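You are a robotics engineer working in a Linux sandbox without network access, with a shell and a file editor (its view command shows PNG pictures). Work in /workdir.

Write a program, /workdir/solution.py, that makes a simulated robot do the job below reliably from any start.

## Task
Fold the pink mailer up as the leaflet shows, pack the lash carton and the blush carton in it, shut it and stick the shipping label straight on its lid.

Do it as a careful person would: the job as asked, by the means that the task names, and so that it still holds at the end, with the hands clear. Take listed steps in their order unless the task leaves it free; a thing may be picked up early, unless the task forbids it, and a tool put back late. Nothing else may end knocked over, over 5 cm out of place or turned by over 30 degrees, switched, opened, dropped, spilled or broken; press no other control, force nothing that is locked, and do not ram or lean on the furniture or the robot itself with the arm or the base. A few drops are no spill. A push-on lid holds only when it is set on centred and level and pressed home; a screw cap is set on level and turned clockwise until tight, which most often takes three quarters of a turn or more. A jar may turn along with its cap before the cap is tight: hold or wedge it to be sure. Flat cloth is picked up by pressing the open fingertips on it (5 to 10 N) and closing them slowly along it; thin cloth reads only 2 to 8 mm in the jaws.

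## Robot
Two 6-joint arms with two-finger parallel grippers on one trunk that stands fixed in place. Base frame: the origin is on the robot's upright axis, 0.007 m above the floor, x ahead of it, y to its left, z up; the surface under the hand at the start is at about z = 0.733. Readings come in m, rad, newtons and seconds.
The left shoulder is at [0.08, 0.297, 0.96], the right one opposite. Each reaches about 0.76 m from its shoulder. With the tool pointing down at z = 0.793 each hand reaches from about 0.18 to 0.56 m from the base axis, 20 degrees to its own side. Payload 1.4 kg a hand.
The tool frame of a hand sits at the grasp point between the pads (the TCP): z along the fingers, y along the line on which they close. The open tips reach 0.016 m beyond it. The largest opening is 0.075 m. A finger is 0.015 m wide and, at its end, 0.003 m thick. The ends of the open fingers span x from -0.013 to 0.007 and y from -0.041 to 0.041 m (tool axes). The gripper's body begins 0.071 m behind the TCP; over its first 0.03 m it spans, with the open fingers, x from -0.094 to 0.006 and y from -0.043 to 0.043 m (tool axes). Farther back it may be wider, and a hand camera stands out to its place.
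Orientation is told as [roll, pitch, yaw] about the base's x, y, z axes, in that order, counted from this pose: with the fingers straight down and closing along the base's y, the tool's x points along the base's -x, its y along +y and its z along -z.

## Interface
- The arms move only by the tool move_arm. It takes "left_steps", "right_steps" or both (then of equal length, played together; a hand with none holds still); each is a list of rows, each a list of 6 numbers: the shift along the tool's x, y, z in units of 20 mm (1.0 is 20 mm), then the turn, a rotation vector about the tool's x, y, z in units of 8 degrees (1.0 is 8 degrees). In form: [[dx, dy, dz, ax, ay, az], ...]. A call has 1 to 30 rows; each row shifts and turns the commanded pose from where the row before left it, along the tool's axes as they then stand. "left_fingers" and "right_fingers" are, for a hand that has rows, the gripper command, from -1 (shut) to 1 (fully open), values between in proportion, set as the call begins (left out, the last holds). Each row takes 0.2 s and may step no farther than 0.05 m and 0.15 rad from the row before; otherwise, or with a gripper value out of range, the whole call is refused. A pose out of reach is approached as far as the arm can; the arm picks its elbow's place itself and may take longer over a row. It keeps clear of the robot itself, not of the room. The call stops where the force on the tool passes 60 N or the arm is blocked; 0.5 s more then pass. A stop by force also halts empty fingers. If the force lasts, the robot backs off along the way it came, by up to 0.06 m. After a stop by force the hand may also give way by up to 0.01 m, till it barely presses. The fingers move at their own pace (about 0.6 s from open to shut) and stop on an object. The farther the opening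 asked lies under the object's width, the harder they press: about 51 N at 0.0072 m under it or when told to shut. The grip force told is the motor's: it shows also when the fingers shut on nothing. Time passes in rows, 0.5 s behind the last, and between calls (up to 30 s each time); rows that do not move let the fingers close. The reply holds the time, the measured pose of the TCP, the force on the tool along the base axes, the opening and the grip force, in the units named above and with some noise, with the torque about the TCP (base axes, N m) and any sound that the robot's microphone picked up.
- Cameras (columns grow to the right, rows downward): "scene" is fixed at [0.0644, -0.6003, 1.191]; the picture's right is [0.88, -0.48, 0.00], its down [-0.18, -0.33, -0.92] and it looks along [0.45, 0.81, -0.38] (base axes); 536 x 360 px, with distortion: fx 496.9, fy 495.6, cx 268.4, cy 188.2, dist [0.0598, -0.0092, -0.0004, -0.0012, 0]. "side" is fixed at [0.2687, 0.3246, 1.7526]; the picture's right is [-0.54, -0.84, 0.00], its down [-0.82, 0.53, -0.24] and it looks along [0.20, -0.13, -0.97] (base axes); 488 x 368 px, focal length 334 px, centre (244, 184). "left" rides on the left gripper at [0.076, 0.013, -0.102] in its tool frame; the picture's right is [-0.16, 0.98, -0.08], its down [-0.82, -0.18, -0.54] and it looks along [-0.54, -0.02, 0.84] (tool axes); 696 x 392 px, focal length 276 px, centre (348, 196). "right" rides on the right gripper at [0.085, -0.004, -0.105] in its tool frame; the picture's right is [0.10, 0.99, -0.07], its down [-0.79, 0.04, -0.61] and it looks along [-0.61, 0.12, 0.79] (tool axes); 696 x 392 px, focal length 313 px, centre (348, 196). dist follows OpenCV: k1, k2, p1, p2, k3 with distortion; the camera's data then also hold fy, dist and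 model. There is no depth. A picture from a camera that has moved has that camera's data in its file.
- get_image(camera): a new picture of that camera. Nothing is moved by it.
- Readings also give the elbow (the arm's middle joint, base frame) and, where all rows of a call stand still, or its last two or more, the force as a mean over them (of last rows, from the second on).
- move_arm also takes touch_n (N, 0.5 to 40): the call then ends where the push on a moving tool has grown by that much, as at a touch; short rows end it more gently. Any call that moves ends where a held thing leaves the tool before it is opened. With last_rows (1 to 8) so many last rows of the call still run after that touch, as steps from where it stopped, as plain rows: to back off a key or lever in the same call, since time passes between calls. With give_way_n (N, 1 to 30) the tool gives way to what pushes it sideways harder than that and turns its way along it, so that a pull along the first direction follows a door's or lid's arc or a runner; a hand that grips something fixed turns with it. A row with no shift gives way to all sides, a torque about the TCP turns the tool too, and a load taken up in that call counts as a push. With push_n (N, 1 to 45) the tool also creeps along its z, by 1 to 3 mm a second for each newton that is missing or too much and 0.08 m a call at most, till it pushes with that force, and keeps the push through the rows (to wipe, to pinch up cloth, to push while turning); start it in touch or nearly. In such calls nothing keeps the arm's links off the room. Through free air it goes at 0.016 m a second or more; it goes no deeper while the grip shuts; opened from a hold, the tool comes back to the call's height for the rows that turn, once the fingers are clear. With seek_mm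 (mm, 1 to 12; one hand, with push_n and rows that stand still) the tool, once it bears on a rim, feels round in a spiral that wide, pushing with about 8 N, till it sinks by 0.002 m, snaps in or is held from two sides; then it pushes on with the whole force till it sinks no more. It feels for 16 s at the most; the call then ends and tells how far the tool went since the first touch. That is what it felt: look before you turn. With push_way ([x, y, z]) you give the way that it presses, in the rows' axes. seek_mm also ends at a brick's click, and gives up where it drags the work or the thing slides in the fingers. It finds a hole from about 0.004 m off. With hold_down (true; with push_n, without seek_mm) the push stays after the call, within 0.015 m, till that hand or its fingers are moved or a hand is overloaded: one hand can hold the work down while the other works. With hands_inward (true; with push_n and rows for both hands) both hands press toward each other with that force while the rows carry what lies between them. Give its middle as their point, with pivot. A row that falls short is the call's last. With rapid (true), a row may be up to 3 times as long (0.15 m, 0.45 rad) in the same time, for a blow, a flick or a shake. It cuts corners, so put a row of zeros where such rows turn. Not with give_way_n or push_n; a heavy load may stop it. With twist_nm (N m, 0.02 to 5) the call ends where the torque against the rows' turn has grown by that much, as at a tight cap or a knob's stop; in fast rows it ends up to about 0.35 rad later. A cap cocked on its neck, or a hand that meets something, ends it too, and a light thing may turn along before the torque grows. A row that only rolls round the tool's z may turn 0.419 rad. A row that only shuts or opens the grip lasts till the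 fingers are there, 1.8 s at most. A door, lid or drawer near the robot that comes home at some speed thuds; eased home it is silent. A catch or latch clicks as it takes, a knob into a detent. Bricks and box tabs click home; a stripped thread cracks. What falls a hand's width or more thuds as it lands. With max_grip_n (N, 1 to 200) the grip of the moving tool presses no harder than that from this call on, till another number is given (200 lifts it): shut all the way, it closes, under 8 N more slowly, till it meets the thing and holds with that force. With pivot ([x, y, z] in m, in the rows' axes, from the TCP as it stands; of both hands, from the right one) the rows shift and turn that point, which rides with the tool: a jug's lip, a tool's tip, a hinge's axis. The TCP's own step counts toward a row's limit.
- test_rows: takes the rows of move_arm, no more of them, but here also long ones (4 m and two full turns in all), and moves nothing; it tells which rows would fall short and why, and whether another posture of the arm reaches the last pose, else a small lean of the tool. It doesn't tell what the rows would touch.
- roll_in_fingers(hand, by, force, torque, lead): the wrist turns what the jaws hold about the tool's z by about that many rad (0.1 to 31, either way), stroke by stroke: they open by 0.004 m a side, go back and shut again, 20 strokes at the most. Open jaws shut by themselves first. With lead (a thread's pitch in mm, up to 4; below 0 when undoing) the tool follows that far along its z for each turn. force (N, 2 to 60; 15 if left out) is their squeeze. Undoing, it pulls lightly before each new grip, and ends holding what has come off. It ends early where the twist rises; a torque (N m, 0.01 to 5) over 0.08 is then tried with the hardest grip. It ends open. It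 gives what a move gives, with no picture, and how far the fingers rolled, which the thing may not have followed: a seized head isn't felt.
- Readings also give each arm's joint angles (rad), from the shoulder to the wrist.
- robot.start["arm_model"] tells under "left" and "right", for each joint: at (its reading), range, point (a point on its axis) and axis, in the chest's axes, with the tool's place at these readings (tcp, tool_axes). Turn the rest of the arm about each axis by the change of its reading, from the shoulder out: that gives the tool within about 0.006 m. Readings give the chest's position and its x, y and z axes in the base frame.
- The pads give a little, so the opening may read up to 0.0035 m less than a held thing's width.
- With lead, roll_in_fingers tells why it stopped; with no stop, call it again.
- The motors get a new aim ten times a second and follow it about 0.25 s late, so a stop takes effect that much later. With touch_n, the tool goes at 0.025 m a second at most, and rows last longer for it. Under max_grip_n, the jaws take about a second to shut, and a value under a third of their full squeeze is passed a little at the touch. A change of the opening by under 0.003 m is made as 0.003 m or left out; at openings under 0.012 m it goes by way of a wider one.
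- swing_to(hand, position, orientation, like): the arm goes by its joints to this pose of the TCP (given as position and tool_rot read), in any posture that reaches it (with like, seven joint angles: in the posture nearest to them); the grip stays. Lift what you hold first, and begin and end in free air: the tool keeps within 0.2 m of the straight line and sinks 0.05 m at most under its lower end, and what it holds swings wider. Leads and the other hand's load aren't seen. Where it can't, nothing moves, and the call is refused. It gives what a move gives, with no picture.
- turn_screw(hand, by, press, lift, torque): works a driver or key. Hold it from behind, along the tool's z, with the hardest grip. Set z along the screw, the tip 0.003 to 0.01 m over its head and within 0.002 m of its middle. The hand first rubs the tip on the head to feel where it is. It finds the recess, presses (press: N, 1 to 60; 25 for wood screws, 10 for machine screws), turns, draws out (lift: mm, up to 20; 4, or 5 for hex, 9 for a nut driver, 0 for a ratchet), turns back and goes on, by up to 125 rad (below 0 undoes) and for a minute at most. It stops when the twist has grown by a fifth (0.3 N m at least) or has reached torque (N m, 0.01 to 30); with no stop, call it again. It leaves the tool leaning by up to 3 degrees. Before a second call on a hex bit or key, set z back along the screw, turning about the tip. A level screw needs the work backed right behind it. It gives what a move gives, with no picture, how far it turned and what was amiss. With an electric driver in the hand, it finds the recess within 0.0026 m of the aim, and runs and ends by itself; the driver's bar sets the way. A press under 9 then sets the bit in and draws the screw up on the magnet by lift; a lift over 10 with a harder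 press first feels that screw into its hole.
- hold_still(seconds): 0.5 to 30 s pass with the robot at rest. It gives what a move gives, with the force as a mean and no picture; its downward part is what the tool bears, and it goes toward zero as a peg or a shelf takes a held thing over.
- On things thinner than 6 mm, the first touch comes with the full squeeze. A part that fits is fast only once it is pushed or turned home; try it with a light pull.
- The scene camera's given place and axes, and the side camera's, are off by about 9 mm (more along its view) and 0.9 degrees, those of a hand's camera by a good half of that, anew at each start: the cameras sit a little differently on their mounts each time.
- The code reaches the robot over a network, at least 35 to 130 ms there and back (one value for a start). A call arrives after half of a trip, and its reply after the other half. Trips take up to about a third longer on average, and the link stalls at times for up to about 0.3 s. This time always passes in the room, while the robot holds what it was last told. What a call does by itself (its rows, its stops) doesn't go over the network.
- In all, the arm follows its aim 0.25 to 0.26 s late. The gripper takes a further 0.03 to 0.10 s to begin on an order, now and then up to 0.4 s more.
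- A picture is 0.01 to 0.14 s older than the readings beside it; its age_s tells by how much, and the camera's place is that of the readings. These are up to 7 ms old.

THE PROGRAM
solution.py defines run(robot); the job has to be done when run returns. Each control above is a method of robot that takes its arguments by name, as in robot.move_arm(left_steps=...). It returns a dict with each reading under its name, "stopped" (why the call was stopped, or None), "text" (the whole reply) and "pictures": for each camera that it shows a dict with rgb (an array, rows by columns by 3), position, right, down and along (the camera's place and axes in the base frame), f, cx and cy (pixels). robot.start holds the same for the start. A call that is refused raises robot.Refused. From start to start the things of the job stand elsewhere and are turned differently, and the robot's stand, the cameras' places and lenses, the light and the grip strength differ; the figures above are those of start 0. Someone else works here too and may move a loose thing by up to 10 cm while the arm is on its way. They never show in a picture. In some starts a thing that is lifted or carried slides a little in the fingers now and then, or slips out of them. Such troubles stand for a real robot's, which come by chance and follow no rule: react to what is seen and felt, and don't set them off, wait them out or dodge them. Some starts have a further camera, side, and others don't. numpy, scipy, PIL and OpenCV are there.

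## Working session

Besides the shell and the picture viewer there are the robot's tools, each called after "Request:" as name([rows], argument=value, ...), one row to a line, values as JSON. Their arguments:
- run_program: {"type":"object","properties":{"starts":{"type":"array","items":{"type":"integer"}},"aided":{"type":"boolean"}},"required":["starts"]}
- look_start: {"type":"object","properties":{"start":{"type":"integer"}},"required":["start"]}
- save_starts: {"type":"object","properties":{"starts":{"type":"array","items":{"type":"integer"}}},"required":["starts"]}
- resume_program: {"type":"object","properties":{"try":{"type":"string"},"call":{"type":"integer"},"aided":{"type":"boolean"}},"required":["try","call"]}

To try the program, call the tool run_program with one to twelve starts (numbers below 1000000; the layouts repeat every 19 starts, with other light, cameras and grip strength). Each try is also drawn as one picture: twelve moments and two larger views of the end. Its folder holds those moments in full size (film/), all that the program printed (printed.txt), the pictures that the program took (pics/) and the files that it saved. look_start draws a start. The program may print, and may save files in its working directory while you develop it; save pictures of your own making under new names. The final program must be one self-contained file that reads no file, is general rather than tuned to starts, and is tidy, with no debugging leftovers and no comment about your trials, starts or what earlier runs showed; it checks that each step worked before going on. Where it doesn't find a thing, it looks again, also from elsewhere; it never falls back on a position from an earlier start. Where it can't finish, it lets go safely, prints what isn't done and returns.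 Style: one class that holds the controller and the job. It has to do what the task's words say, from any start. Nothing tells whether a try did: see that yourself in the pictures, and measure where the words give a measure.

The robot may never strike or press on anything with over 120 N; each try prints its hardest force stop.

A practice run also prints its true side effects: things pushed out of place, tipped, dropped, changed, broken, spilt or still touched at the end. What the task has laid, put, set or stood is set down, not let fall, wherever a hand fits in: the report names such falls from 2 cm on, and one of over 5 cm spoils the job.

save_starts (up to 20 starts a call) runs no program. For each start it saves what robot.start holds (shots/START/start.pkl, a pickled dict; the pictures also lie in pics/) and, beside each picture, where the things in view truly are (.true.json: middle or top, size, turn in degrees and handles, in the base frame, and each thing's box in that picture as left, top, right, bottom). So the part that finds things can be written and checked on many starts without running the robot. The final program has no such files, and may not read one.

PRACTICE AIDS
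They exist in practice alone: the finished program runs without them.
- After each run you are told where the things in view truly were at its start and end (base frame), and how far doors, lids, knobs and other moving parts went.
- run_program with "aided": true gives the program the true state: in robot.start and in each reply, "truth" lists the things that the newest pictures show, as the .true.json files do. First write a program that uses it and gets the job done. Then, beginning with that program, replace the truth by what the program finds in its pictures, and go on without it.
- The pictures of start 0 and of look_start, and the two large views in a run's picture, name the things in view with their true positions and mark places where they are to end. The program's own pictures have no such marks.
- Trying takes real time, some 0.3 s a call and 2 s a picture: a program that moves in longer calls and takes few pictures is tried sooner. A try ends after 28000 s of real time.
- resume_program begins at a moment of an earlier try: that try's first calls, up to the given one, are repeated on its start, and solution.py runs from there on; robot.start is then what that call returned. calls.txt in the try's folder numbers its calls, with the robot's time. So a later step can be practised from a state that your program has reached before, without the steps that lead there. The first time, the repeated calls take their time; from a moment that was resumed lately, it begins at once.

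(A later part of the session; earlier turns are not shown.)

```bash
cd /workdir && cat src/b_core.py src/c_calib.py
```

```text
class MailerJob:
    """The controller of both arms and the job that they do."""

    def __init__(self, robot):
        self.robot = robot
        self.reading = robot.start
        self.aim = {hand: self.read_tool(hand) for hand in SIDE}
        self.errors = {hand: np.zeros(12) for hand in SIDE}
        self.trim = {hand: np.zeros(6) for hand in SIDE}
        self.goal = {hand: (self.aim[hand] @ pose(TIP), SLACK) for hand in SIDE}
        self.load = {hand: SLACK for hand in SIDE}
        pictures = robot.start["pictures"]
        self.mount = {hand: invert(self.aim[hand]) @ camera_pose(pictures[hand]) for hand in SIDE}
        self.fixed_eye = {name: camera_pose(pictures[name]) for name in pictures if name not in SIDE}
        self.table = 740.0
        self.middle = 0.0
        self.box = self.held = pose((400, 0, self.table))
        self.label = self.corner = None
        self.cartons, self.places, self.way_back = {}, {}, {}
        self.rolled, self.adrift = set(), set()
        self.angles = dict.fromkeys(PANELS, 0.0)
        self.heard = []
        self.colours, self.unhidden = {}, {}

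    # ---------------------------------------------------------------- readings

    def read_tool(self, hand):
        rot = Rotation.from_euler("xyz", self.reading[hand + "_tool_rot"]).as_matrix() @ DOWN
        return pose(1000 * np.asarray(self.reading[hand + "_position"]), rot)

    def read_joints(self, hand):
        return arm_joints(hand, self.read_tool(hand))[0]

    def tool(self, hand):
        joints = self.read_joints(hand)
        if self.goal[hand][1].any():
            joints -= GIVE * (arm_joints(hand, self.aim[hand])[0] - self.trim[hand] - joints)
        return true_tool(hand, joints, self.errors[hand])

    def tip(self, hand):
        """The pose of the point midway between the fingertips."""
        return self.tool(hand) @ pose(TIP)

    def opening(self, hand):
        return 1000 * self.reading[hand + "_gripper_width"]

    def force(self, hand):
        return np.asarray(self.reading[hand + "_wrist_force"], float)

    def look(self, camera):
        view = dict(self.robot.get_image(camera=camera)["pictures"][camera], name=camera)
        if camera in SIDE:
            view.update(joints=self.read_joints(camera), eye=self.tool(camera) @ self.mount[camera])
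        else:
            view.update(eye=self.fixed_eye[camera])
        return view

    # ---------------------------------------------------------------- motion

    def motor_joints(self, hand, tip):
        """The joint readings at which the fingertips truly have this pose."""
        wanted = tip @ pose(-TIP)
        target = arm_joints(hand, wanted)[0]
        joints = target
        for _ in range(2):
            joints = joints + target - arm_joints(hand, true_tool(hand, joints, self.errors[hand]))[0]
        return joints

    def command(self, hand, tip, push):
        """The tool pose to ask for, so that the soft arm has its fingertips at tip while they push with push."""
        possible = within_reach(hand, tip, self.read_joints(hand))
        gap = invert(tip) @ possible
        if np.linalg.norm(gap[:3, 3]) > 10 or np.linalg.norm(to_rotvec(gap[:3, :3])) > 0.5:
            raise RuntimeError(f"the {hand} hand can't reach {tip[:3, 3].round()}")
        bent(self, hand, gap)
        joints = self.motor_joints(hand, possible)
        frames = arm_frames(hand, joints)
        strain = joint_torques(frames, tip[:3, 3], *push) * (1 + GIVE) / STIFFNESS
        lead = np.linalg.norm((arm_frames(hand, joints + strain)[6] - frames[6])[:3, 3])
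        joints += self.trim[hand] + strain * MOST_LEAD / max(lead, MOST_LEAD)
        frames = arm_frames(hand, np.clip(joints, LOW + 0.04, HIGH - 0.04))
        for _ in range(2):
            frames[6] = pose((max(0, 3 - body_gap(frames)), 0, 0)) @ frames[6]
        return frames[6]

    def braced(self, hand, tip, push):
        """The path point at which a hand that holds the mailer down meets the other hand's sideways push."""
        here, force = self.goal[hand][0], -0.8 * push[0] * [1, 1, 0]
        twist = np.cross((tip - here)[:3, 3], force) * [0, 0, self.opening(hand) > 1]
        return here, self.load[hand] + [force, twist]

    def move(self, fingers=None, speed=150, squeeze=None, **paths):
        """Takes the hands together through lists of (fingertip pose, push), at most at speed in mm/s.

        A hand that has no list and holds the mailer down pushes back against the other.
        """
        self.load.update({hand: path[-1][1] for hand, path in paths.items()})
        for hand in set(SIDE) - set(paths):
            if self.load[hand][0, 2] < 0.1 - HOLD and self.goal[hand][0][2, 3] < self.table + 60:
                paths[hand] = [self.braced(hand, *point) for point in paths[OTHER[hand]]]
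        stops = {hand: [] for hand in paths}
        for index in range(max(map(len, paths.values()))):
            goals = {hand: path[min(index, len(path) - 1)] for hand, path in paths.items()}
            count = 1
            for hand, (tip, push) in goals.items():
                step = invert(self.goal[hand][0]) @ tip
                count = max(count, np.linalg.norm(step[:3, 3]) / (0.2 * speed),
                            np.linalg.norm(to_rotvec(step[:3, :3])) / 0.125,
                            np.linalg.norm(push[0] - self.goal[hand][1][0]) / 6)
            count = int(np.ceil(count))
            for hand, (tip, push) in goals.items():
                start, load = self.goal[hand]
                stops[hand] += [self.command(hand, on_the_way(hand, start, tip, i / count), load + (push - load) * i / count)
                                for i in range(1, count + 1)]
                self.goal[hand] = (tip, push)
        options = {hand + "_fingers": width / 37.5 - 1 for hand, width in (fingers or {}).items()}
        self.send(stops, options if squeeze is None else dict(options, max_grip_n=squeeze))

    def send(self, stops, options):
        """Turns commanded tool poses into rows and plays them; a call that ends as the jaws' load gives way goes on."""
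        rows, served = {hand: [] for hand in stops}, []
        for index, aims in enumerate(zip(*stops.values())):
            steps = [invert(self.aim[hand]) @ aim for hand, aim in zip(stops, aims)]
            count = int(max(max(np.linalg.norm(s[:3, 3]) / 48, np.linalg.norm(to_rotvec(s[:3, :3])) / 0.147)
                            for s in steps)) + 1
            served += [index] * count
            for hand, aim, step in zip(stops, aims, steps):
                spin = to_rotvec(step[:3, :3]) / count
                rows[hand] += [np.r_[from_rotvec(-i * spin) @ step[:3, 3] / count / 20, spin / (8 * DEG)].tolist()
                               for i in range(count)]
                self.aim[hand] = aim
        for first in range(0, len(served), 30):
            self.note(self.robot.move_arm(**{h + "_steps": r[first:first + 30] for h, r in rows.items()}, **options))
            slip = re.search(r"row (\d+).*left the tool", self.reading["stopped"] or "")
            twist = re.search(r"(\w+) hand out of reach.*row (\d+):.*posture; short by 0.0 m", self.reading["text"])
            if twist and not np.any(np.round(rows[twist[1]][first + int(twist[2]) - 1], 3)):
                self.aim[twist[1]], self.adrift, slip = self.read_tool(twist[1]), set(SIDE), twist
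            if slip:
                index = served[first + int(slip.groups()[-1]) - 1]
                return self.send({hand: aims[index:] for hand, aims in stops.items()}, options)
            self.check_call()

    def wait(self, seconds):
        self.note(self.robot.hold_still(seconds=seconds))
        self.check_call()

    def check_call(self):
        """Raises an error if the last call was stopped or fell short; the hands' goals are then where they are."""
        hands = [hand for hand in SIDE if self.reading["stopped"] or hand + " hand out of reach" in self.reading["text"]]
        for hand in hands:
            self.aim[hand], self.adrift = self.read_tool(hand), set(SIDE)
            self.goal[hand], self.trim[hand], self.load[hand] = (self.tip(hand), SLACK), np.zeros(6), SLACK
        require(not hands, self.reading["stopped"] or "a place was out of reach")

    def travel(self, width, points):
        """Takes empty hands to path points in free air, where they drop their corrections and get back in step."""
        self.trim.update({hand: np.zeros(6) for hand in points})
        self.move(fingers=dict.fromkeys(points, width), speed=220, **{hand: [point] for hand, point in points.items()})
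        for hand in self.adrift & set(points):
            self.anchor(hand)

    def anchor(self, hand):
        """In free air, brings the arm's own command back in step with the aim; a stop leaves them apart."""
        place, rot = self.aim[hand][:3, 3] / 1000, Rotation.from_matrix(self.aim[hand][:3, :3] @ DOWN).as_euler("xyz")
        with suppress(self.robot.Refused):
            self.note(self.robot.swing_to(hand=hand, position=place.tolist(), orientation=rot.tolist(),
                                          like=list(self.reading[hand + "_joint angles"])))
            self.adrift.remove(hand)

    def note(self, reply):
        """Takes in a call's reply; a stop has set both arms' commands to where they stood."""
        self.reading = reply
        self.heard += [line for line in reply["text"].splitlines() if "click" in line or "thud" in line]
        if reply["stopped"]:
            self.aim, self.adrift = {hand: self.read_tool(hand) for hand in SIDE}, set(SIDE)

    def clicked(self):
        return any("click" in sound for sound in self.heard)

    def settle(self, *hands, within=1.0):
        """In free air, corrects the commands for what friction and weight keep the hands from their goals."""
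        for _ in range(3):
            off = [h for h in hands if np.linalg.norm(self.tip(h)[:3, 3] - self.goal[h][0][:3, 3]) > within]
            if not off:
                break
            for hand in off:
                miss = self.motor_joints(hand, self.goal[hand][0]) - self.read_joints(hand)
                self.trim[hand] = np.clip(self.trim[hand] + 0.8 * miss, -0.04, 0.04)
            self.move(**{hand: [self.goal[hand]] for hand in off})

    # ---------------------------------------------------------------- finding the blank, calibrating on it

    def top_view(self, view, image, height, scale=5):
        """An image laid out on a level plane: rows run along base x from 0, columns along y from -800."""
        x, y = np.mgrid[0:1000:scale, -800:800:scale]
        pixels, depth = project(view, np.stack([x, y, np.full(x.shape, height)], -1))
        return sample(image, pixels), in_view(view, pixels, depth)

    def spot_blank(self, view):
        """The pose at which the flat blank's shape best fits a view, and the contrast of that fit."""
        pink, seen = self.top_view(view, log_pink(view["rgb"]), self.table)
        seen &= self.top_view(view, view["rgb"].max(2), self.table)[0] > 90
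        if not seen.any():
            return np.eye(4), 0.0
        pink = (np.clip(pink - np.percentile(pink[seen], 30), 0, 0.4) - 0.17) * seen
        x, y, yaw, contrast = match_shape(pink, OUTLINE, OUTLINE)
        return level_pose(x, y, self.table, yaw), contrast

    def trace_blank(self, view, blank, reaches=(30, 18, 10, 6, 4, 3), leeway=30):
        """Follows the flat blank's outline in a view.

        Gives the camera's pose in the blank's frame, with a matrix that weighs small changes of it, or None.
        """
        points, ways = along_edges(OUTLINE, 4)
        start, shift = invert(blank) @ view["eye"], np.zeros(6)
        scale = np.array([1, 1, 1, 0.004, 0.004, 0.004])
        pink, lit = log_pink(view["rgb"]), view["rgb"].max(2) > 80
        for reach in reaches:
            eye = start @ nudge(shift * scale)
            pixels, depth = project(view, points, eye)
            normals = unit(project(view, points + ways, eye)[0] - pixels)[:, ::-1] * [-1, 1]
            offset, height = strongest_step(pink, lit, pixels, normals, reach)
            found = in_view(view, pixels, depth) & (height > 0.12)
            if found.sum() < 90:
                return None
            targets, across = (pixels + offset[:, None] * normals)[found], normals[found]

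            def misfit(x):
                moved = project(view, points[found], start @ nudge(x * scale))[0]
                return np.r_[((moved - targets) * across).sum(1) / max(0.5, reach / 6), x / leeway]

            fit = least_squares(misfit, shift, loss="cauchy", max_nfev=15)
            shift = fit.x
            if reach == 6:
                bench = np.median(sample(view["rgb"], (targets + 5 * across)[None])[0], 0)
                pink = cv2.GaussianBlur(np.float32(view["rgb"] @ ([1, -2, 1] / bench)), (0, 0), 0.7)
        if (np.abs(fit.fun) < 1.5).sum() < max(90, 0.65 * found.sum()):
            return None
        spread = np.linalg.inv(fit.jac.T @ fit.jac) * 9 + np.eye(6) * 0.5
        return start @ nudge(shift * scale), np.linalg.cholesky(np.linalg.inv(spread)).T / scale

    def finger_ends(self, hand, views):
        """The open fingers' ends: their places in the tool's frame and their pixels in the hand's camera."""
        light = np.max([view["rgb"].mean(2) for view in views], 0).astype(np.float32)
        self.unhidden[hand] = ndimage.binary_erosion(light > 95, iterations=3, border_value=1)
        ends, pixels = [], []
        for side in (-1, 1):
            end = np.array([6.3, side * (self.opening(hand) / 2 + 1.4), 15.5])
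            guess, root = project(views[0], [end, end - [6, 0, 20]], self.mount[hand])[0]
            ahead = unit(guess - root)
            u, v = np.mgrid[-45:30:0.25, -35:35:0.25]
            patch = guess + u[..., None] * ahead + v[..., None] * ahead[::-1] * [-1, 1]
            values = sample(light, patch)
            labels, count = ndimage.label(values < (np.percentile(values, 1) + np.median(values)) / 2)
            if count:
                finger = labels == 1 + np.argmax(np.bincount(labels.ravel())[1:])
                far = u[finger].max()
                ends.append(end)
                pixels.append(guess + far * ahead + v[finger & (u > far - 2)].mean() * ahead[::-1] * [-1, 1])
        return np.array(ends), np.array(pixels)

    def solve_arms(self, sights, fingers):
        """Fits both arms' errors, the hand cameras' mounts and the blank's pose to the traced views."""
        prior = np.r_[np.array([0.6, 0.8, 0.8, 2, 1, 3, 0.2, 0.5, 0.5]) * DEG, 2, 2, 2, 4, 4, 4, [0.5 * DEG] * 3]
        usual = np.r_[np.zeros(6), np.array([0.1, 0.7, 0.7]) * DEG, np.zeros(9)]
        start = self.box

        def unpack(x):
            arms = {hand: usual + prior * part for hand, part in zip(SIDE, x[4:].reshape(2, -1))}
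            return start @ level_pose(*x[:3], x[3] / 200), arms

        def misfit(x):
            blank, arms = unpack(x)
            out = [x[4:]]
            for hand, values in arms.items():
                mount = self.mount[hand] @ nudge(values[12:])
                for view, (eye, weights) in sights[hand]:
                    gap = invert(blank @ eye) @ true_tool(hand, view["joints"], values[:12]) @ mount
                    out.append(weights @ np.r_[gap[:3, 3], to_rotvec(gap[:3, :3])])
                ends, pixels = fingers[hand]
                out.append((project(view, ends, mount)[0] - pixels).ravel() / 0.5)
            return np.concatenate(out)

        fit = least_squares(misfit, np.zeros(40), max_nfev=6)
        fit = least_squares(misfit, fit.x, loss="soft_l1", f_scale=2, max_nfev=8)
        self.box, arms = unpack(fit.x)
        self.table = self.box[2, 3]
        for hand, values in arms.items():
            self.errors[hand], self.mount[hand] = values[:12], self.mount[hand] @ nudge(values[12:])
            joints = arm_joints(hand, self.aim[hand])[0] - self.trim[hand]
            self.goal[hand] = (true_tool(hand, joints, self.errors[hand]) @ pose(TIP), SLACK)

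    def hover(self, hand, x, y, height, roll=0, pitch=0, yaw=0, middle=0.0):
        """A path point over the table, given for the left hand and mirrored about y = middle for the right."""
        side = SIDE[hand]
        return spot(BASE, (x, middle + side * y, self.table + height), hand_rot(side * roll, pitch, side * yaw))

    def calibrate(self):
        """Looks at the flat blank from several poses of each hand and calibrates arms and cameras on it."""
        blank, contrast = self.spot_blank(self.look("scene"))
        middle = np.clip(blank[1, 3], -100, 130) if contrast > 0.1 else 0.0
        views, sights = {hand: [] for hand in SIDE}, {hand: [] for hand in SIDE}
        for sideways in (middle, middle - 80 * np.sign(middle + 0.1)):
            for place in SURVEY:
                self.move(fingers={hand: 75 for hand in SIDE}, speed=220,
                          **{hand: [self.hover(hand, *place, middle=sideways)] for hand in SIDE})
                for hand in SIDE:
                    view = self.look(hand)
                    views[hand].append(view)
                    blank, contrast = self.spot_blank(view)
                    traced = self.trace_blank(view, blank) if contrast > 0.07 else None
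                    if traced:
                        sights[hand].append((view, traced))
            guesses = np.array([view["eye"] @ invert(eye) for hand in SIDE for view, (eye, _) in sights[hand]])
            if len(guesses):
                ends = guesses[:, :3] @ [0, 250, 0, 1]
                typical = guesses[np.linalg.norm(ends[:, None] - ends, axis=2).sum(1).argmin()]
                self.box = level_pose(*typical[:3, 3], yaw_of(typical))
                for hand in SIDE:
                    sights[hand] = [(view, traced) for view, traced in sights[hand] if np.linalg.norm(
                        (self.box @ traced[0] - view["eye"])[:3, 3]) < 60]
            if min(map(len, sights.values())) >= 5:
                break
        else:
            raise RuntimeError("the flat mailer was not found")
        self.solve_arms(sights, {hand: self.finger_ends(hand, views[hand]) for hand in SIDE})
        self.middle = np.clip(self.box[1, 3], -100, 100)
        for hand in SIDE:
            for view in views[hand]:
                view["eye"] = true_tool(hand, view["joints"], self.errors[hand]) @ self.mount[hand]
        return views
```

```bash
cd /workdir && cat src/c_see.py src/c_track.py src/d_plan.py
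```

```text
    # ---------------------------------------------------------------- the table and the loose things

    def learn_colours(self, views):
        """Notes how the table and the flat blank look to the camera that took these views."""
        points, ways = along_edges(OUTLINE, 8)
        found = {12: [], -12: []}
        for view in views:
            for out in found:
                pixels, depth = project(view, carry(self.box, points + out * np.cross(ways, (0, 0, 1))))
                colours = sample(log_colour(view["rgb"]), pixels[None])[0]
                found[out] += list(colours[in_view(view, pixels, depth) & (colours.max(1) > 4.6)])
        self.colours[views[0]["name"]] = [np.median(c - np.mean(c, 1)[:, None], 0) + np.median(c) for c in found.values()]

    def hues(self, view):
        """How much redder, bluer and brighter than the table each pixel is, in logs."""
        red, green, blue = np.moveaxis(log_colour(view["rgb"]) - self.colours[view["name"]][0], 2, 0)
        return red - green, blue - green, green

    def align_camera(self, view):
        """Corrects a fixed camera's pose on the flat blank; a camera that doesn't see it well is left unused."""
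        blank, contrast = self.spot_blank(view)
        if np.linalg.norm(carry(blank, (0, 250, 0)) - carry(self.box, (0, 250, 0))) > 80:
            blank = self.box
        traced = self.trace_blank(view, blank, (10, 6, 4, 3), 5)
        if traced:
            view["eye"] = self.fixed_eye[view["name"]] = self.box @ traced[0]
            self.learn_colours([view])

    def mosaic(self, views, images, height, darkest=70):
        """The mean of images, one for each view, laid out at a height over the table; and how many views saw each place."""
        total, count = 0, 0
        for view, image in zip(views, images):
            layers, seen = self.top_view(view, np.dstack([image, view["rgb"].max(2)]).astype(np.float32), self.table + height)
            seen &= layers[..., -1] > darkest
            total, count = total + layers[..., :-1] * seen[..., None], count + seen
        return np.float32(total / np.maximum(count, 1)[..., None]), count

    def find_table(self, views):
        """Finds the table's near left corner; the frame there has x along the left edge and y to the left."""
        colour, count = self.mosaic(views, (np.dstack(self.hues(view)) * [3, 3, 1] for view in views), 0)
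        colour[(count == 0) | (colour[..., 0] > 0.3)] = np.nan

        def steps(yaw, places, axis):
            """The typical change of colour across each line of a turned grid."""
            x, y = np.tensordot(turn(2, yaw)[:2, :2], places, 1)
            values = np.moveaxis(sample(colour, np.dstack([y + 800, x]) / 5), axis, 0)
            return np.linalg.norm(np.median(np.nan_to_num(values[3:] - values[:-3]), 1), axis=1)

        near = {yaw: steps(yaw, np.mgrid[80:420:5, -450:450:10], 0) for yaw in np.arange(-35, 36) * DEG}
        yaw = max(near, key=lambda key: near[key].max())
        ahead = 90 + 5 * near[yaw].argmax()
        left = steps(yaw, np.mgrid[ahead + 20:ahead + 400:10, 250:900:5], 1)
        self.corner = level_pose(0, 0, self.table, yaw) @ pose((ahead, 255 + 5 * left.argmax() if left.max() > 0.12 else 800, 0))

    def table_margin(self, points):
        """How far the outermost of the points lies inside the table's near and left edges."""
        return (carry(invert(self.corner), points)[..., :2] * [1, -1]).min()

    def carton_pixels(self, view, name):
        """The pixels of a carton's own colour, and those of the yellow stripe that both cartons have."""
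        red, blue, _ = self.hues(view)
        own = (blue > 0.45) & (red > 0.12) & (blue - red > 0.17) if name == "lash" else (red > 0.25) & (blue < -0.2)
        return own & (view["rgb"].max(2) > 45), (blue < -0.3) & (red > -0.05)

    def spot_carton(self, views, name):
        """Roughly where a carton lies on the table, or None."""
        votes, count = self.mosaic(views, (self.carton_pixels(view, name)[0] for view in views), 12)
        votes = cv2.blur(votes[..., 0] * np.minimum(count, 4) ** 0.25, (9, 9))[:165, 100:]
        row, col = np.unravel_index(votes.argmax(), votes.shape)
        return pose((5 * row, 5 * col - 300, self.table)) if votes.max() > 0.3 else None

    def measure_carton(self, view, name, about):
        """A carton's frame (x along it, on its underside) and size, if a hand's view shows it whole near a frame."""
        own, stripe = self.carton_pixels(view, name)
        solid = {key: ndimage.binary_opening(self.carton_pixels(view, key)[0], np.ones((4, 4))) for key in CARTONS}
        away = {key: cv2.distanceTransform(np.uint8(~solid[key]), cv2.DIST_L2, 3) for key in CARTONS}
        whole = np.uint8((own | stripe) & (away[name] <= np.minimum(*away.values())))
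        whole = cv2.morphologyEx(whole, cv2.MORPH_CLOSE, np.ones((7, 7), np.uint8))
        whole = cv2.morphologyEx(whole, cv2.MORPH_OPEN, np.ones((3, 3), np.uint8))
        labels, count = ndimage.label(whole)
        sizes = np.bincount(labels[own], minlength=count + 1)[1:]
        for index in np.argsort(-sizes)[:(sizes > 150).sum()]:
            hull = cv2.convexHull(np.argwhere(labels == index + 1)[:, ::-1].astype(np.float32))[:, 0]
            area, footprint = cv2.intersectConvexConvex(
                *(np.float32(on_plane(view, hull, about[2, 3] + z)) for z in (0, CARTON_HEIGHT)))
            if area > 1000 and in_view(view, hull, np.inf, 1).all():
                (x, y), size, angle = cv2.minAreaRect(footprint)
                frame = level_pose(x, y, about[2, 3], (angle + 90 * (size[1] > size[0])) * DEG)
                size = np.sort(size)[::-1]
                if np.abs(size / CARTONS[name] - 1).max() < 0.2 and np.linalg.norm((frame - about)[:2, 3]) < 160:
                    return frame, size
        return None

    def carton_in_tray(self, view, name):
        """A carton's frame, if a view shows its top in the tray: redder or bluer than the tray, and not dark."""
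        x, y = np.mgrid[-90:91, -55:56]
        pixels = project(view, carry(self.box, np.dstack([x, y, np.full(x.shape, CARD + CARTON_HEIGHT)])))[0]
        red, blue, light = (sample(np.float32(hue), pixels) for hue in self.hues(view))
        tint, glow = (red - blue, red + light) if name == "blush" else (blue - red, blue + light)
        top = np.uint8((tint > np.median(tint) + 0.22) & (glow > np.percentile(glow, 25)))
        labels, count = ndimage.label(cv2.medianBlur(cv2.morphologyEx(top, cv2.MORPH_CLOSE, np.ones((5, 5), np.uint8)), 21))
        for index in range(1, count + 1):
            if 0.5 < (labels == index).sum() / CARTONS[name].prod() < 1.4:
                (x, y), size, angle = cv2.minAreaRect(np.float32(np.argwhere(labels == index) - (90, 55)))
                return self.box @ level_pose(x, y, CARD, (angle + 90 * (size[1] > size[0])) * DEG)
        return None

    def trace_label(self, views, frame, reaches=(12, 6, 3), hidden=-12):
        """Fits the label's frame, within its plane, to its edges beyond y = hidden; None if they aren't there."""
        points, ways = along_edges(LABEL, 3)
        for view in views:
            view.update(image=np.minimum(3 * self.hues(view)[2], 1.5), usable=self.unhidden[view["name"]])

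        def moved(x):
            return frame @ level_pose(10 * x[0], 10 * x[1], 0, 0.2 * x[2])

        def choose(view, x):
            here, ahead = (project(view, carry(moved(x), p))[0] for p in (points, points + ways))
            return unit(ahead - here)[:, ::-1] * [-1, 1], points[:, 1] > hidden

        x, fitted, shown = follow_edges(views, lambda x: carry(moved(x), points * (1 + x[3] / 100)), choose, 4, reaches)
        return moved(x) if fitted.sum() > max(30, 0.7 * shown.sum()) else None

    def spot_label(self, view):
        """The frame of the label on its dark feeder, with y toward the feeder's back, if a hand's view shows it."""
        red, blue, light = self.hues(view)
        white = np.clip(8 * (blue - red - 0.03), 0, 1) * (light > -0.15) * (red < 0.06)
        image = (white - np.clip(-4 * (light + 0.1), 0, 1)) * self.unhidden[view["name"]]
        image, seen = self.top_view(view, np.float32(image), self.table + FEEDER_HEIGHT)
        x, y, yaw, contrast = match_shape((image * seen)[:150, :160], LABEL * 0.9, FEEDER_TOP, range(-168, -10, 4))
        frame = level_pose(x, y, self.table + FEEDER_HEIGHT, yaw)
        steep = unit(view["eye"][:3, 3] - frame[:3, 3])[2] > 0.5
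        return self.trace_label([view], frame) if contrast > 1.1 and steep else None

    def pointing(self, hand, target, distance):
        """A path point from which the hand's camera sees a place just beyond the open fingertips."""
        heading = np.arctan2(target[1] - 300 * SIDE[hand], target[0] - 60) / DEG
        rots = {lean: aimed(slant(lean, heading), -slant(90, heading)) for lean in range(-10, 61, 7)}
        points = {lean: spot(BASE, target - rot @ [15 - 0.5 * distance, 0, distance], rot) for lean, rot in rots.items()}
        return points[max(points, key=lambda lean: self.ease(hand, points[lean]) - abs(lean - 4) / 3)]

    def look_from(self, **points):
        """Takes hands, with open jaws, to path points; gives their cameras' views from there."""
        self.travel(75, points)
        return [self.look(hand) for hand in points]

    def sight_carton(self, name, views):
        """Notes where the views show a carton; tells whether they do."""
        rough = self.spot_carton(views, name)
        if rough is not None:
            nearest = sorted(views, key=lambda view: np.linalg.norm((view["eye"] - rough)[:2, 3]))
            found = (self.measure_carton(view, name, rough) for view in nearest)
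            self.cartons[name] = next(filter(None, found), (rough, CARTONS[name]))
        return rough is not None

    def look_round(self, views):
        """Adds to the hands' views until the table, both cartons and the label are found; aligns the fixed cameras."""
        for hand in SIDE:
            self.learn_colours(views[hand])
        for index, place in enumerate(ROUNDS):
            for view in self.look_from(**{hand: self.hover(hand, *place, self.middle) for hand in SIDE}):
                views[view["name"]].append(view)
            for camera in set(self.fixed_eye) - set(self.colours):
                self.align_camera(self.look(camera))
            label = self.spot_label(views["right"][-1])
            self.label = self.label if label is None else label
            if index and all([self.sight_carton(name, views["left"]) for name in CARTONS]) and self.label is not None:
                return self.find_table(views["left"] + views["right"])
        raise RuntimeError("the label or a carton was not found")

    def find_carton(self, name):
        """Looks at a carton from close above, searching for it if it isn't where it was last seen."""
        for place in (None, None, *ROUNDS):
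            if place and not self.sight_carton(name, self.look_from(left=self.hover("left", *place, self.middle))):
                continue
            for distance in (95, 150, 95):
                before = self.cartons[name][0]
                views = self.look_from(left=self.pointing("left", before[:3, 3], distance))
                found = self.measure_carton(views[0], name, before)
                if found:
                    self.cartons[name] = found
                    if np.linalg.norm((found[0] - before)[:2, 3]) < 40:
                        return found
                elif not self.sight_carton(name, views) and distance > 100:
                    break
        raise RuntimeError(f"the {name} carton was not found")

    def find_label(self):
        """Looks at the label from close above, searching for it if it isn't where it was last seen."""
        for place in (None, None, *ROUNDS):
            if place:
                label = self.spot_label(*self.look_from(right=self.hover("right", *place, self.middle)))
                if label is None:
                    continue
                self.label = label
            label = self.spot_label(*self.look_from(right=self.pointing("right", self.label[:3, 3], 80)))
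            if label is not None:
                before, self.label = self.label, label
                if np.linalg.norm((label - before)[:2, 3]) < 30:
                    return
        raise RuntimeError("the label was not found on its feeder")


    # ---------------------------------------------------------------- following the mailer as it is folded

    def evidence(self, view):
        """Adds to a view where it shows pink card (1) or clearly none (-1), and its edges as doubled directions."""
        red, blue, light = self.hues(view)
        (table, card), arms = self.colours[view["name"]], np.zeros(view["rgb"].shape[:2], np.uint8)
        usual = (card - table) @ [2, -2.5, 0.5]
        pink = np.minimum(4 * (2 * red + 0.5 * blue) / usual - 2.4, view["rgb"][..., 0] / 12 - 3.5).clip(-1, 1)
        for hand in set(SIDE) - {view["name"]}:
            balls = arm_balls(arm_frames(hand, self.read_joints(hand)))
            for pixel, depth, radius in zip(*project(view, balls[:, :3]), balls[:, 3]):
                if depth > 60:
                    cv2.circle(arms, np.int32(pixel).tolist(), int(view["f"] * radius / depth), 1, -1)
        dark = cv2.morphologyEx(np.uint8((light < -0.7) & (pink < 0)), cv2.MORPH_OPEN, np.ones((7, 7), np.uint8))
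        other = (arms | dark).astype(bool) & (pink < 0)
        for name in CARTONS:
            other |= self.carton_pixels(view, name)[0]
        pixel = np.linalg.norm((view["eye"] - self.box)[:3, 3]) / view["f"]
        colour = log_colour(view["rgb"])
        slope = cv2.Sobel(colour, -1, 1, 0) + 1j * cv2.Sobel(colour, -1, 0, 1)
        edges = (slope**2).sum(2) / ((np.abs(slope)**2).sum(2) + 0.1) * (1 - cv2.dilate(dark, np.ones((7, 7), np.uint8)))
        edges = cv2.GaussianBlur(np.float32(np.dstack([edges.real, edges.imag])), (0, 0), 2 / pixel)
        return dict(view, pink=cv2.resize(np.float32(pink * ~other), None, fx=0.5, fy=0.5, interpolation=cv2.INTER_AREA),
                    edges=edges, pixel=min(pixel, 1.3))

    def agreement(self, views, box, angles):
        """The pink area and the other area that the mailer would cover in the views, and the length of its edges seen."""
        frames = box @ np.array(list(folded(angles).values()))
        corners, points, ahead = (np.einsum("nij,nj->ni", frames[index, :3], places) for index, places in MODEL)
        sums = np.zeros(3)
        for view in views:
            cover = np.zeros_like(view["pink"])
            for polygon in np.int32(8 * project(view, corners)[0].clip(-9e3, 9e3) - 4).reshape(-1, 8, 2):
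                cv2.fillConvexPoly(cover, polygon, 1, shift=4)
            covered = view["pink"][cover > 0] * (2 * view["pixel"])**2
            sums[:2] += covered.clip(0).sum(), -covered.clip(None, 0).sum()
            pixels, depth = project(view, points)
            shown = in_view(view, pixels, depth)
            eye = np.einsum("pji,pj->pi", frames[:, :3, :3], view["eye"][:3, 3] - frames[:, :3, 3])[:, None]
            rays = (points[shown] - view["eye"][:3, 3]) @ frames[:, :3, :3]
            share = (CARD / 2 - eye[..., 2]) / (rays[..., 2] + 1e-9)
            x, y = (np.abs(eye[..., i] + share * rays[..., i] - EXTENTS[:, i, None]) < EXTENTS[:, i + 2, None] for i in (0, 1))
            shown[shown] = ~(x & y & (share > 0) & (share < 0.99)).any(0)
            if shown.any():
                steps = (project(view, ahead[shown])[0] - pixels[shown]) @ [1, 1j]
                found = sample(view["edges"], pixels[shown][None])[0] @ [1, -1j]
                sums[2] -= (found * steps**2 / (np.abs(steps) + 1e-6)).real.sum() * view["pixel"]
        return sums

    def fit_mailer(self, views, names, widely=False):
        """Fits the mailer's pose and the named creases to the views; gives the share of it that they contradict."""
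        start = self.box
        guess = np.r_[0, 0, 0, [self.angles[name] for name in names]]
        ranges = [range(-120, 121, 30)] * 2 + [range(-180, 181, 30)] + [
            range(*SWING.get(name.split()[-1], (0, 101)), 4) for name in names]

        def unpack(x):
            angles = {**self.angles, **dict(zip(names, x[3:]))}
            angles.update({side + " top": angles[side + " inner"] for side in SIDE})
            return start @ level_pose(x[0], x[1], 0, x[2] / 120), angles

        def cost(x):
            pink, other, length = self.agreement(views, *unpack(x))
            return (other - pink) / 16 - length + 0.5 * np.abs(x - guess)[3:].clip(0, 30).sum()

        def scan(x, indices, stride=1):
            grid = list(product(*(ranges[index][::stride] for index in indices)))
            trials = np.tile(x, (len(grid) + 1, 1))
            trials[1:, indices] = grid
            return min(trials, key=cost)

        def polish(x, count, step):
            simplex = x[:count] + step * np.r_[np.zeros((1, count)), np.eye(count)]
            fit = minimize(lambda part: cost(np.r_[part, x[count:]]), x[:count], method="Nelder-Mead",
                           options=dict(initial_simplex=simplex, xatol=0.7, fatol=3, maxfev=30 * count))
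            return np.r_[fit.x, x[count:]]

        x = polish(polish(scan(guess, [0, 1, 2]) if widely else guess, 3, 25), 3, -6)
        for pair in (("left outer", "left inner"), ("right outer", "right inner"), ("back", "lid"), ("lid", "tuck")):
            if set(pair) <= set(names):
                x = scan(x, [3 + names.index(name) for name in pair], 3)
        for step in (4, -4, 2):
            for index in range(3, len(x)):
                x = scan(x, [index])
            x = polish(x, len(x), step)
        self.box, angles = unpack(x)
        self.angles.update(angles)
        pink, other, _ = self.agreement(views, self.box, angles)
        return (other + 500) / (pink + other + 1)

    def stand_by(self, hand):
        """A path point beside the mailer from which the hand's camera sees all of it."""
        side = SIDE[hand]
        place = np.clip(self.box[0, 3] - 10, 380, 440), np.clip(self.box[1, 3], -100, 200) + 200 * side, self.table + 150
        return spot(BASE, place, aimed(slant(20, -65 * side), slant(90, 150 * side)))

    def locate(self, hands, expected=()):
        """Lets hands stand by and measures the mailer's pose and some creases, given with their expected angles.

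        Where that doesn't explain the pictures, it searches widely and for all creases.
        """
        self.travel(0, {hand: self.stand_by(hand) for hand in hands})
        self.angles.update(expected)
        loose = self.loose_creases()
        names = [name for name in loose if name in expected or (name in ("back", "lid") and self.angles["back"] > 50)]
        views = [self.evidence(self.look(camera)) for camera in self.colours]
        doubt = self.fit_mailer(views, names); seen(self, doubt, names)
        if doubt > 0.08:
            doubt = self.fit_mailer(views, loose, widely=True); seen(self, doubt, loose)
        require(doubt < 0.15, "the mailer was lost from sight")

    def loose_creases(self):
        """The creases that the rolled sides don't hold."""
        return [name for name in list(PANELS)[1:] if "top" not in name and ("wing" in name or name.split()[0] not in self.rolled)
                and not (self.rolled and name in ("front", "back"))]

    # ---------------------------------------------------------------- making room

    def feeder_gap(self, balls):
        """How far the nearest of the balls is from the feeder and its label."""
        return np.inf if self.label is None else block_gap(balls, self.label @ pose((0, 28, -37)), (61, 71, 38))

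    def ease(self, hand, *points, feeder=True):
        """How far, roughly in mm, path points stay from the arm's limits, its body and the feeder; 25 is ample."""
        least = 25
        for tip, _ in points:
            joints, room = arm_joints(hand, tip @ pose(-TIP))
            frames = arm_frames(hand, joints)
            least = min(least, 100 * room - 7, body_gap(frames), self.feeder_gap(arm_balls(frames)) if feeder else 25)
        return least

    def plan_places(self):
        """Chooses the mailer's pose for each stage: as far right as the feeder lets it and the right hand be."""
        def first_clear(x, heading, least, most, points, margin):
            for y in np.arange(least, most + 1, 10):
                frame = level_pose(x, y, self.table, (heading - 90) * DEG)
                if self.feeder_gap(np.c_[carry(frame, points), np.zeros(len(points))]) > margin:
                    break
            return frame

        depth = np.clip(carry(self.box, OUTLINE)[:, 0].max() - 295, 345, 400)
        self.places = {"flat": first_clear(depth, 10, max(0, self.middle), 160, OUTLINE, 35),
                       "right": first_clear(420, 0, 50, 220, RIGHT_SWEEP, 26),
                       "left": first_clear(415, 2, 30, 110, [(206, -60, 0), (190, 60, 0)], 42)}
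        self.places["lid"] = pose((30, 0, 0)) @ self.places["left"]
        for x in (425, 440, 455):
            self.places["walls"] = first_clear(x, 2, 90, 150, OUTLINE, 50)
            if self.table_margin(carry(self.places["walls"], (-160, -82, 0))) > 25:
                break

    def room_for(self, name, frame, size):
        """How far a carton at a frame is from all that the blank will sweep, the other carton and the table's edge."""
        points = carry(frame, [(x, y, 0) * np.r_[size, 0] for x in (-0.5, 0, 0.5) for y in (-0.5, 0.5)])
        other, other_size = self.cartons["blush" if name == "lash" else "lash"]
        hubs = np.array([carry(place, HUB) for place in (self.box, *self.places.values())])
        return min(np.linalg.norm(points[:, None] - hubs, axis=2).min() - 260, self.table_margin(points) - 10,
                   block_gap(np.c_[points, np.zeros(6)], other, np.r_[other_size / 2, 20]) - 35)

    def on_table(self, hand, place, push=(0, 0, 0)):
        """The path point for fingers that stand on the table, leaning as far as the arm's reach asks."""
        x, y = place[0] - 60, place[1] - 300 * SIDE[hand]
        return spot(BASE, place, hand_rot(-4 * SIDE[hand], np.clip((450 - np.hypot(x, y)) / 4.5, -25, 0), np.arctan2(y, x) / DEG / 2), push)

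    def in_nook(self, hand, nook, facing, poses):
        """The path on which a fingertip goes down by a nook of the blank, bears into it and takes it through poses."""
        seat, out = np.array([*nook[:2], 0]), slant(90, nook[2])
        inward = unit(unit([*facing[:2], 0] - seat) - 0.5 * out)

        def point(frame, off=0, z=0, press=0, squeeze=0, lead=0):
            push = lead + frame[:3, :3] @ (squeeze * inward - [0, 0, press])
            return self.on_table(hand, carry(frame, seat + off * out + [0, 0, z]), push)

        path = [point(poses[0], 9, z) for z in (70, 10)] + [point(poses[0], 9, 0, 1), point(poses[0], 7, 0, 4), point(poses[0], 0, 0, 4, 1)]
        path += [point(b, 0, 0, 4, 1, 4 * unit(carry(b, seat) - carry(a, seat))) for a, b in zip(poses, poses[1:])]
        return path + [point(poses[-1], 10, 0, 1, -1), point(poses[-1], 22, 15), point(poses[-1], 22, 70)]

    def plan_stroke(self, target):
        """The nooks and the poses of the first of the strokes that most surely slide the blank to a pose."""
        @cache
        def footing(hand, x, y):
            places = [(x, y, self.table + z) for z in (0, 70)]
            return min(self.ease(hand, *(self.on_table(hand, place) for place in places)), self.table_margin(places) - 10)

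        @cache
        def stroke(start, end):
            shares = np.linspace(0, (1.5, 1.5, 1), 7).clip(0, 1)
            poses = [level_pose(x, y, self.table, yaw) @ pose(-HUB) for x, y, yaw in start + shares * np.subtract(end, start)]
            room = FREE_DEPTH - max(carry(invert(self.corner) @ frame, OUTLINE)[:, 0].max() for frame in poses[2::2])
            options = []
            for pair in NOOKS:
                nooks = sorted(pair, key=lambda nook: -poses[3][1, :2] @ nook[:2])
                seats = np.array([carry(frame, np.multiply(nooks, (1.04, 1.04, 0)))[:, :2] for frame in poses])
                abreast = min(unit(left - right)[1] for left, right in seats[::6])
                ease = -200 if abreast < 0.5 else min(footing(hand, *seat) for both in seats.round(-1) for hand, seat in zip(SIDE, both))
                options.append((30 - 20 * abreast + (15 - min(15, ease, room)) ** 2 / 10, nooks))
            return *min(options), poses

        @cache
        def best(state, left):
            if state == final or not left:
                return 0 if state == final else np.inf, None
            ahead = [other for other in states if other != state and 0 <= np.sign(swing) * (other[2] - state[2]) < 76 * DEG]
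            return min((stroke(state, other)[0] + best(other, left - 1)[0], other) for other in ahead)

        swing, (x, y, _) = wrap(yaw_of(target) - yaw_of(self.box)), carry(target, HUB)
        yaws = yaw_of(self.box) + np.linspace(0, swing, int(abs(swing) / (14 * DEG)) + 2)
        now, final = (*carry(self.box, HUB)[:2], yaws[0]), (x, y, yaws[-1])
        states = [(x + farther, y, yaw) for farther in (-30, 0, 30, 60, 90) for yaw in yaws]
        return stroke(now, best(now, 6)[1])[1:]

    def slide_blank(self, target):
        """Takes the flat blank between two fingertips and slides it toward a pose, as far as one stroke goes."""
        (left, right), poses = self.plan_stroke(target)
        paths = {"left": self.in_nook("left", left, right, poses), "right": self.in_nook("right", right, left, poses)}
        self.box = poses[-1]
        self.move(fingers={hand: 0 for hand in SIDE}, speed=200, **{hand: path[:2] for hand, path in paths.items()})
        self.settle(*SIDE, within=2); status(self, "over", *SIDE)
        self.move(speed=100, **{hand: path[2:-3] for hand, path in paths.items()}); status(self, f"slid to {yaw_of(self.box) / DEG + 90:.0f}", *SIDE)
        for _ in range(2):
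            lags = {hand: (self.goal[hand][0] - self.tip(hand))[:3, 3] * [1, 1, 0] for hand in SIDE}
            if max(map(np.linalg.norm, lags.values())) > 10:
                self.move(**{hand: [(self.goal[hand][0], self.goal[hand][1] + [np.clip(0.18 * lag, -6, 6), (0, 0, 0)])]
                             for hand, lag in lags.items()}); status(self, "slid on", *SIDE)
        self.move(**{hand: path[-3:] for hand, path in paths.items()})

    def bring_blank(self):
        """Slides the flat blank until it lies with its lid away from the robot and its left back ear in reach."""
        target = self.places["flat"]
        for stroke in range(10):
            off = (self.box - target)[:2, 3]
            if (abs(wrap(yaw_of(target) - yaw_of(self.box))) < (6 + stroke) * DEG and -25 < off[1] < 60 and off[0] > -15
                    and carry(self.box, (-147, 88, 0))[0] < 480 + 2 * stroke):
                return
            self.slide_blank(target)
            self.locate(SIDE)
        raise RuntimeError("the flat mailer could not be slid into place")
```

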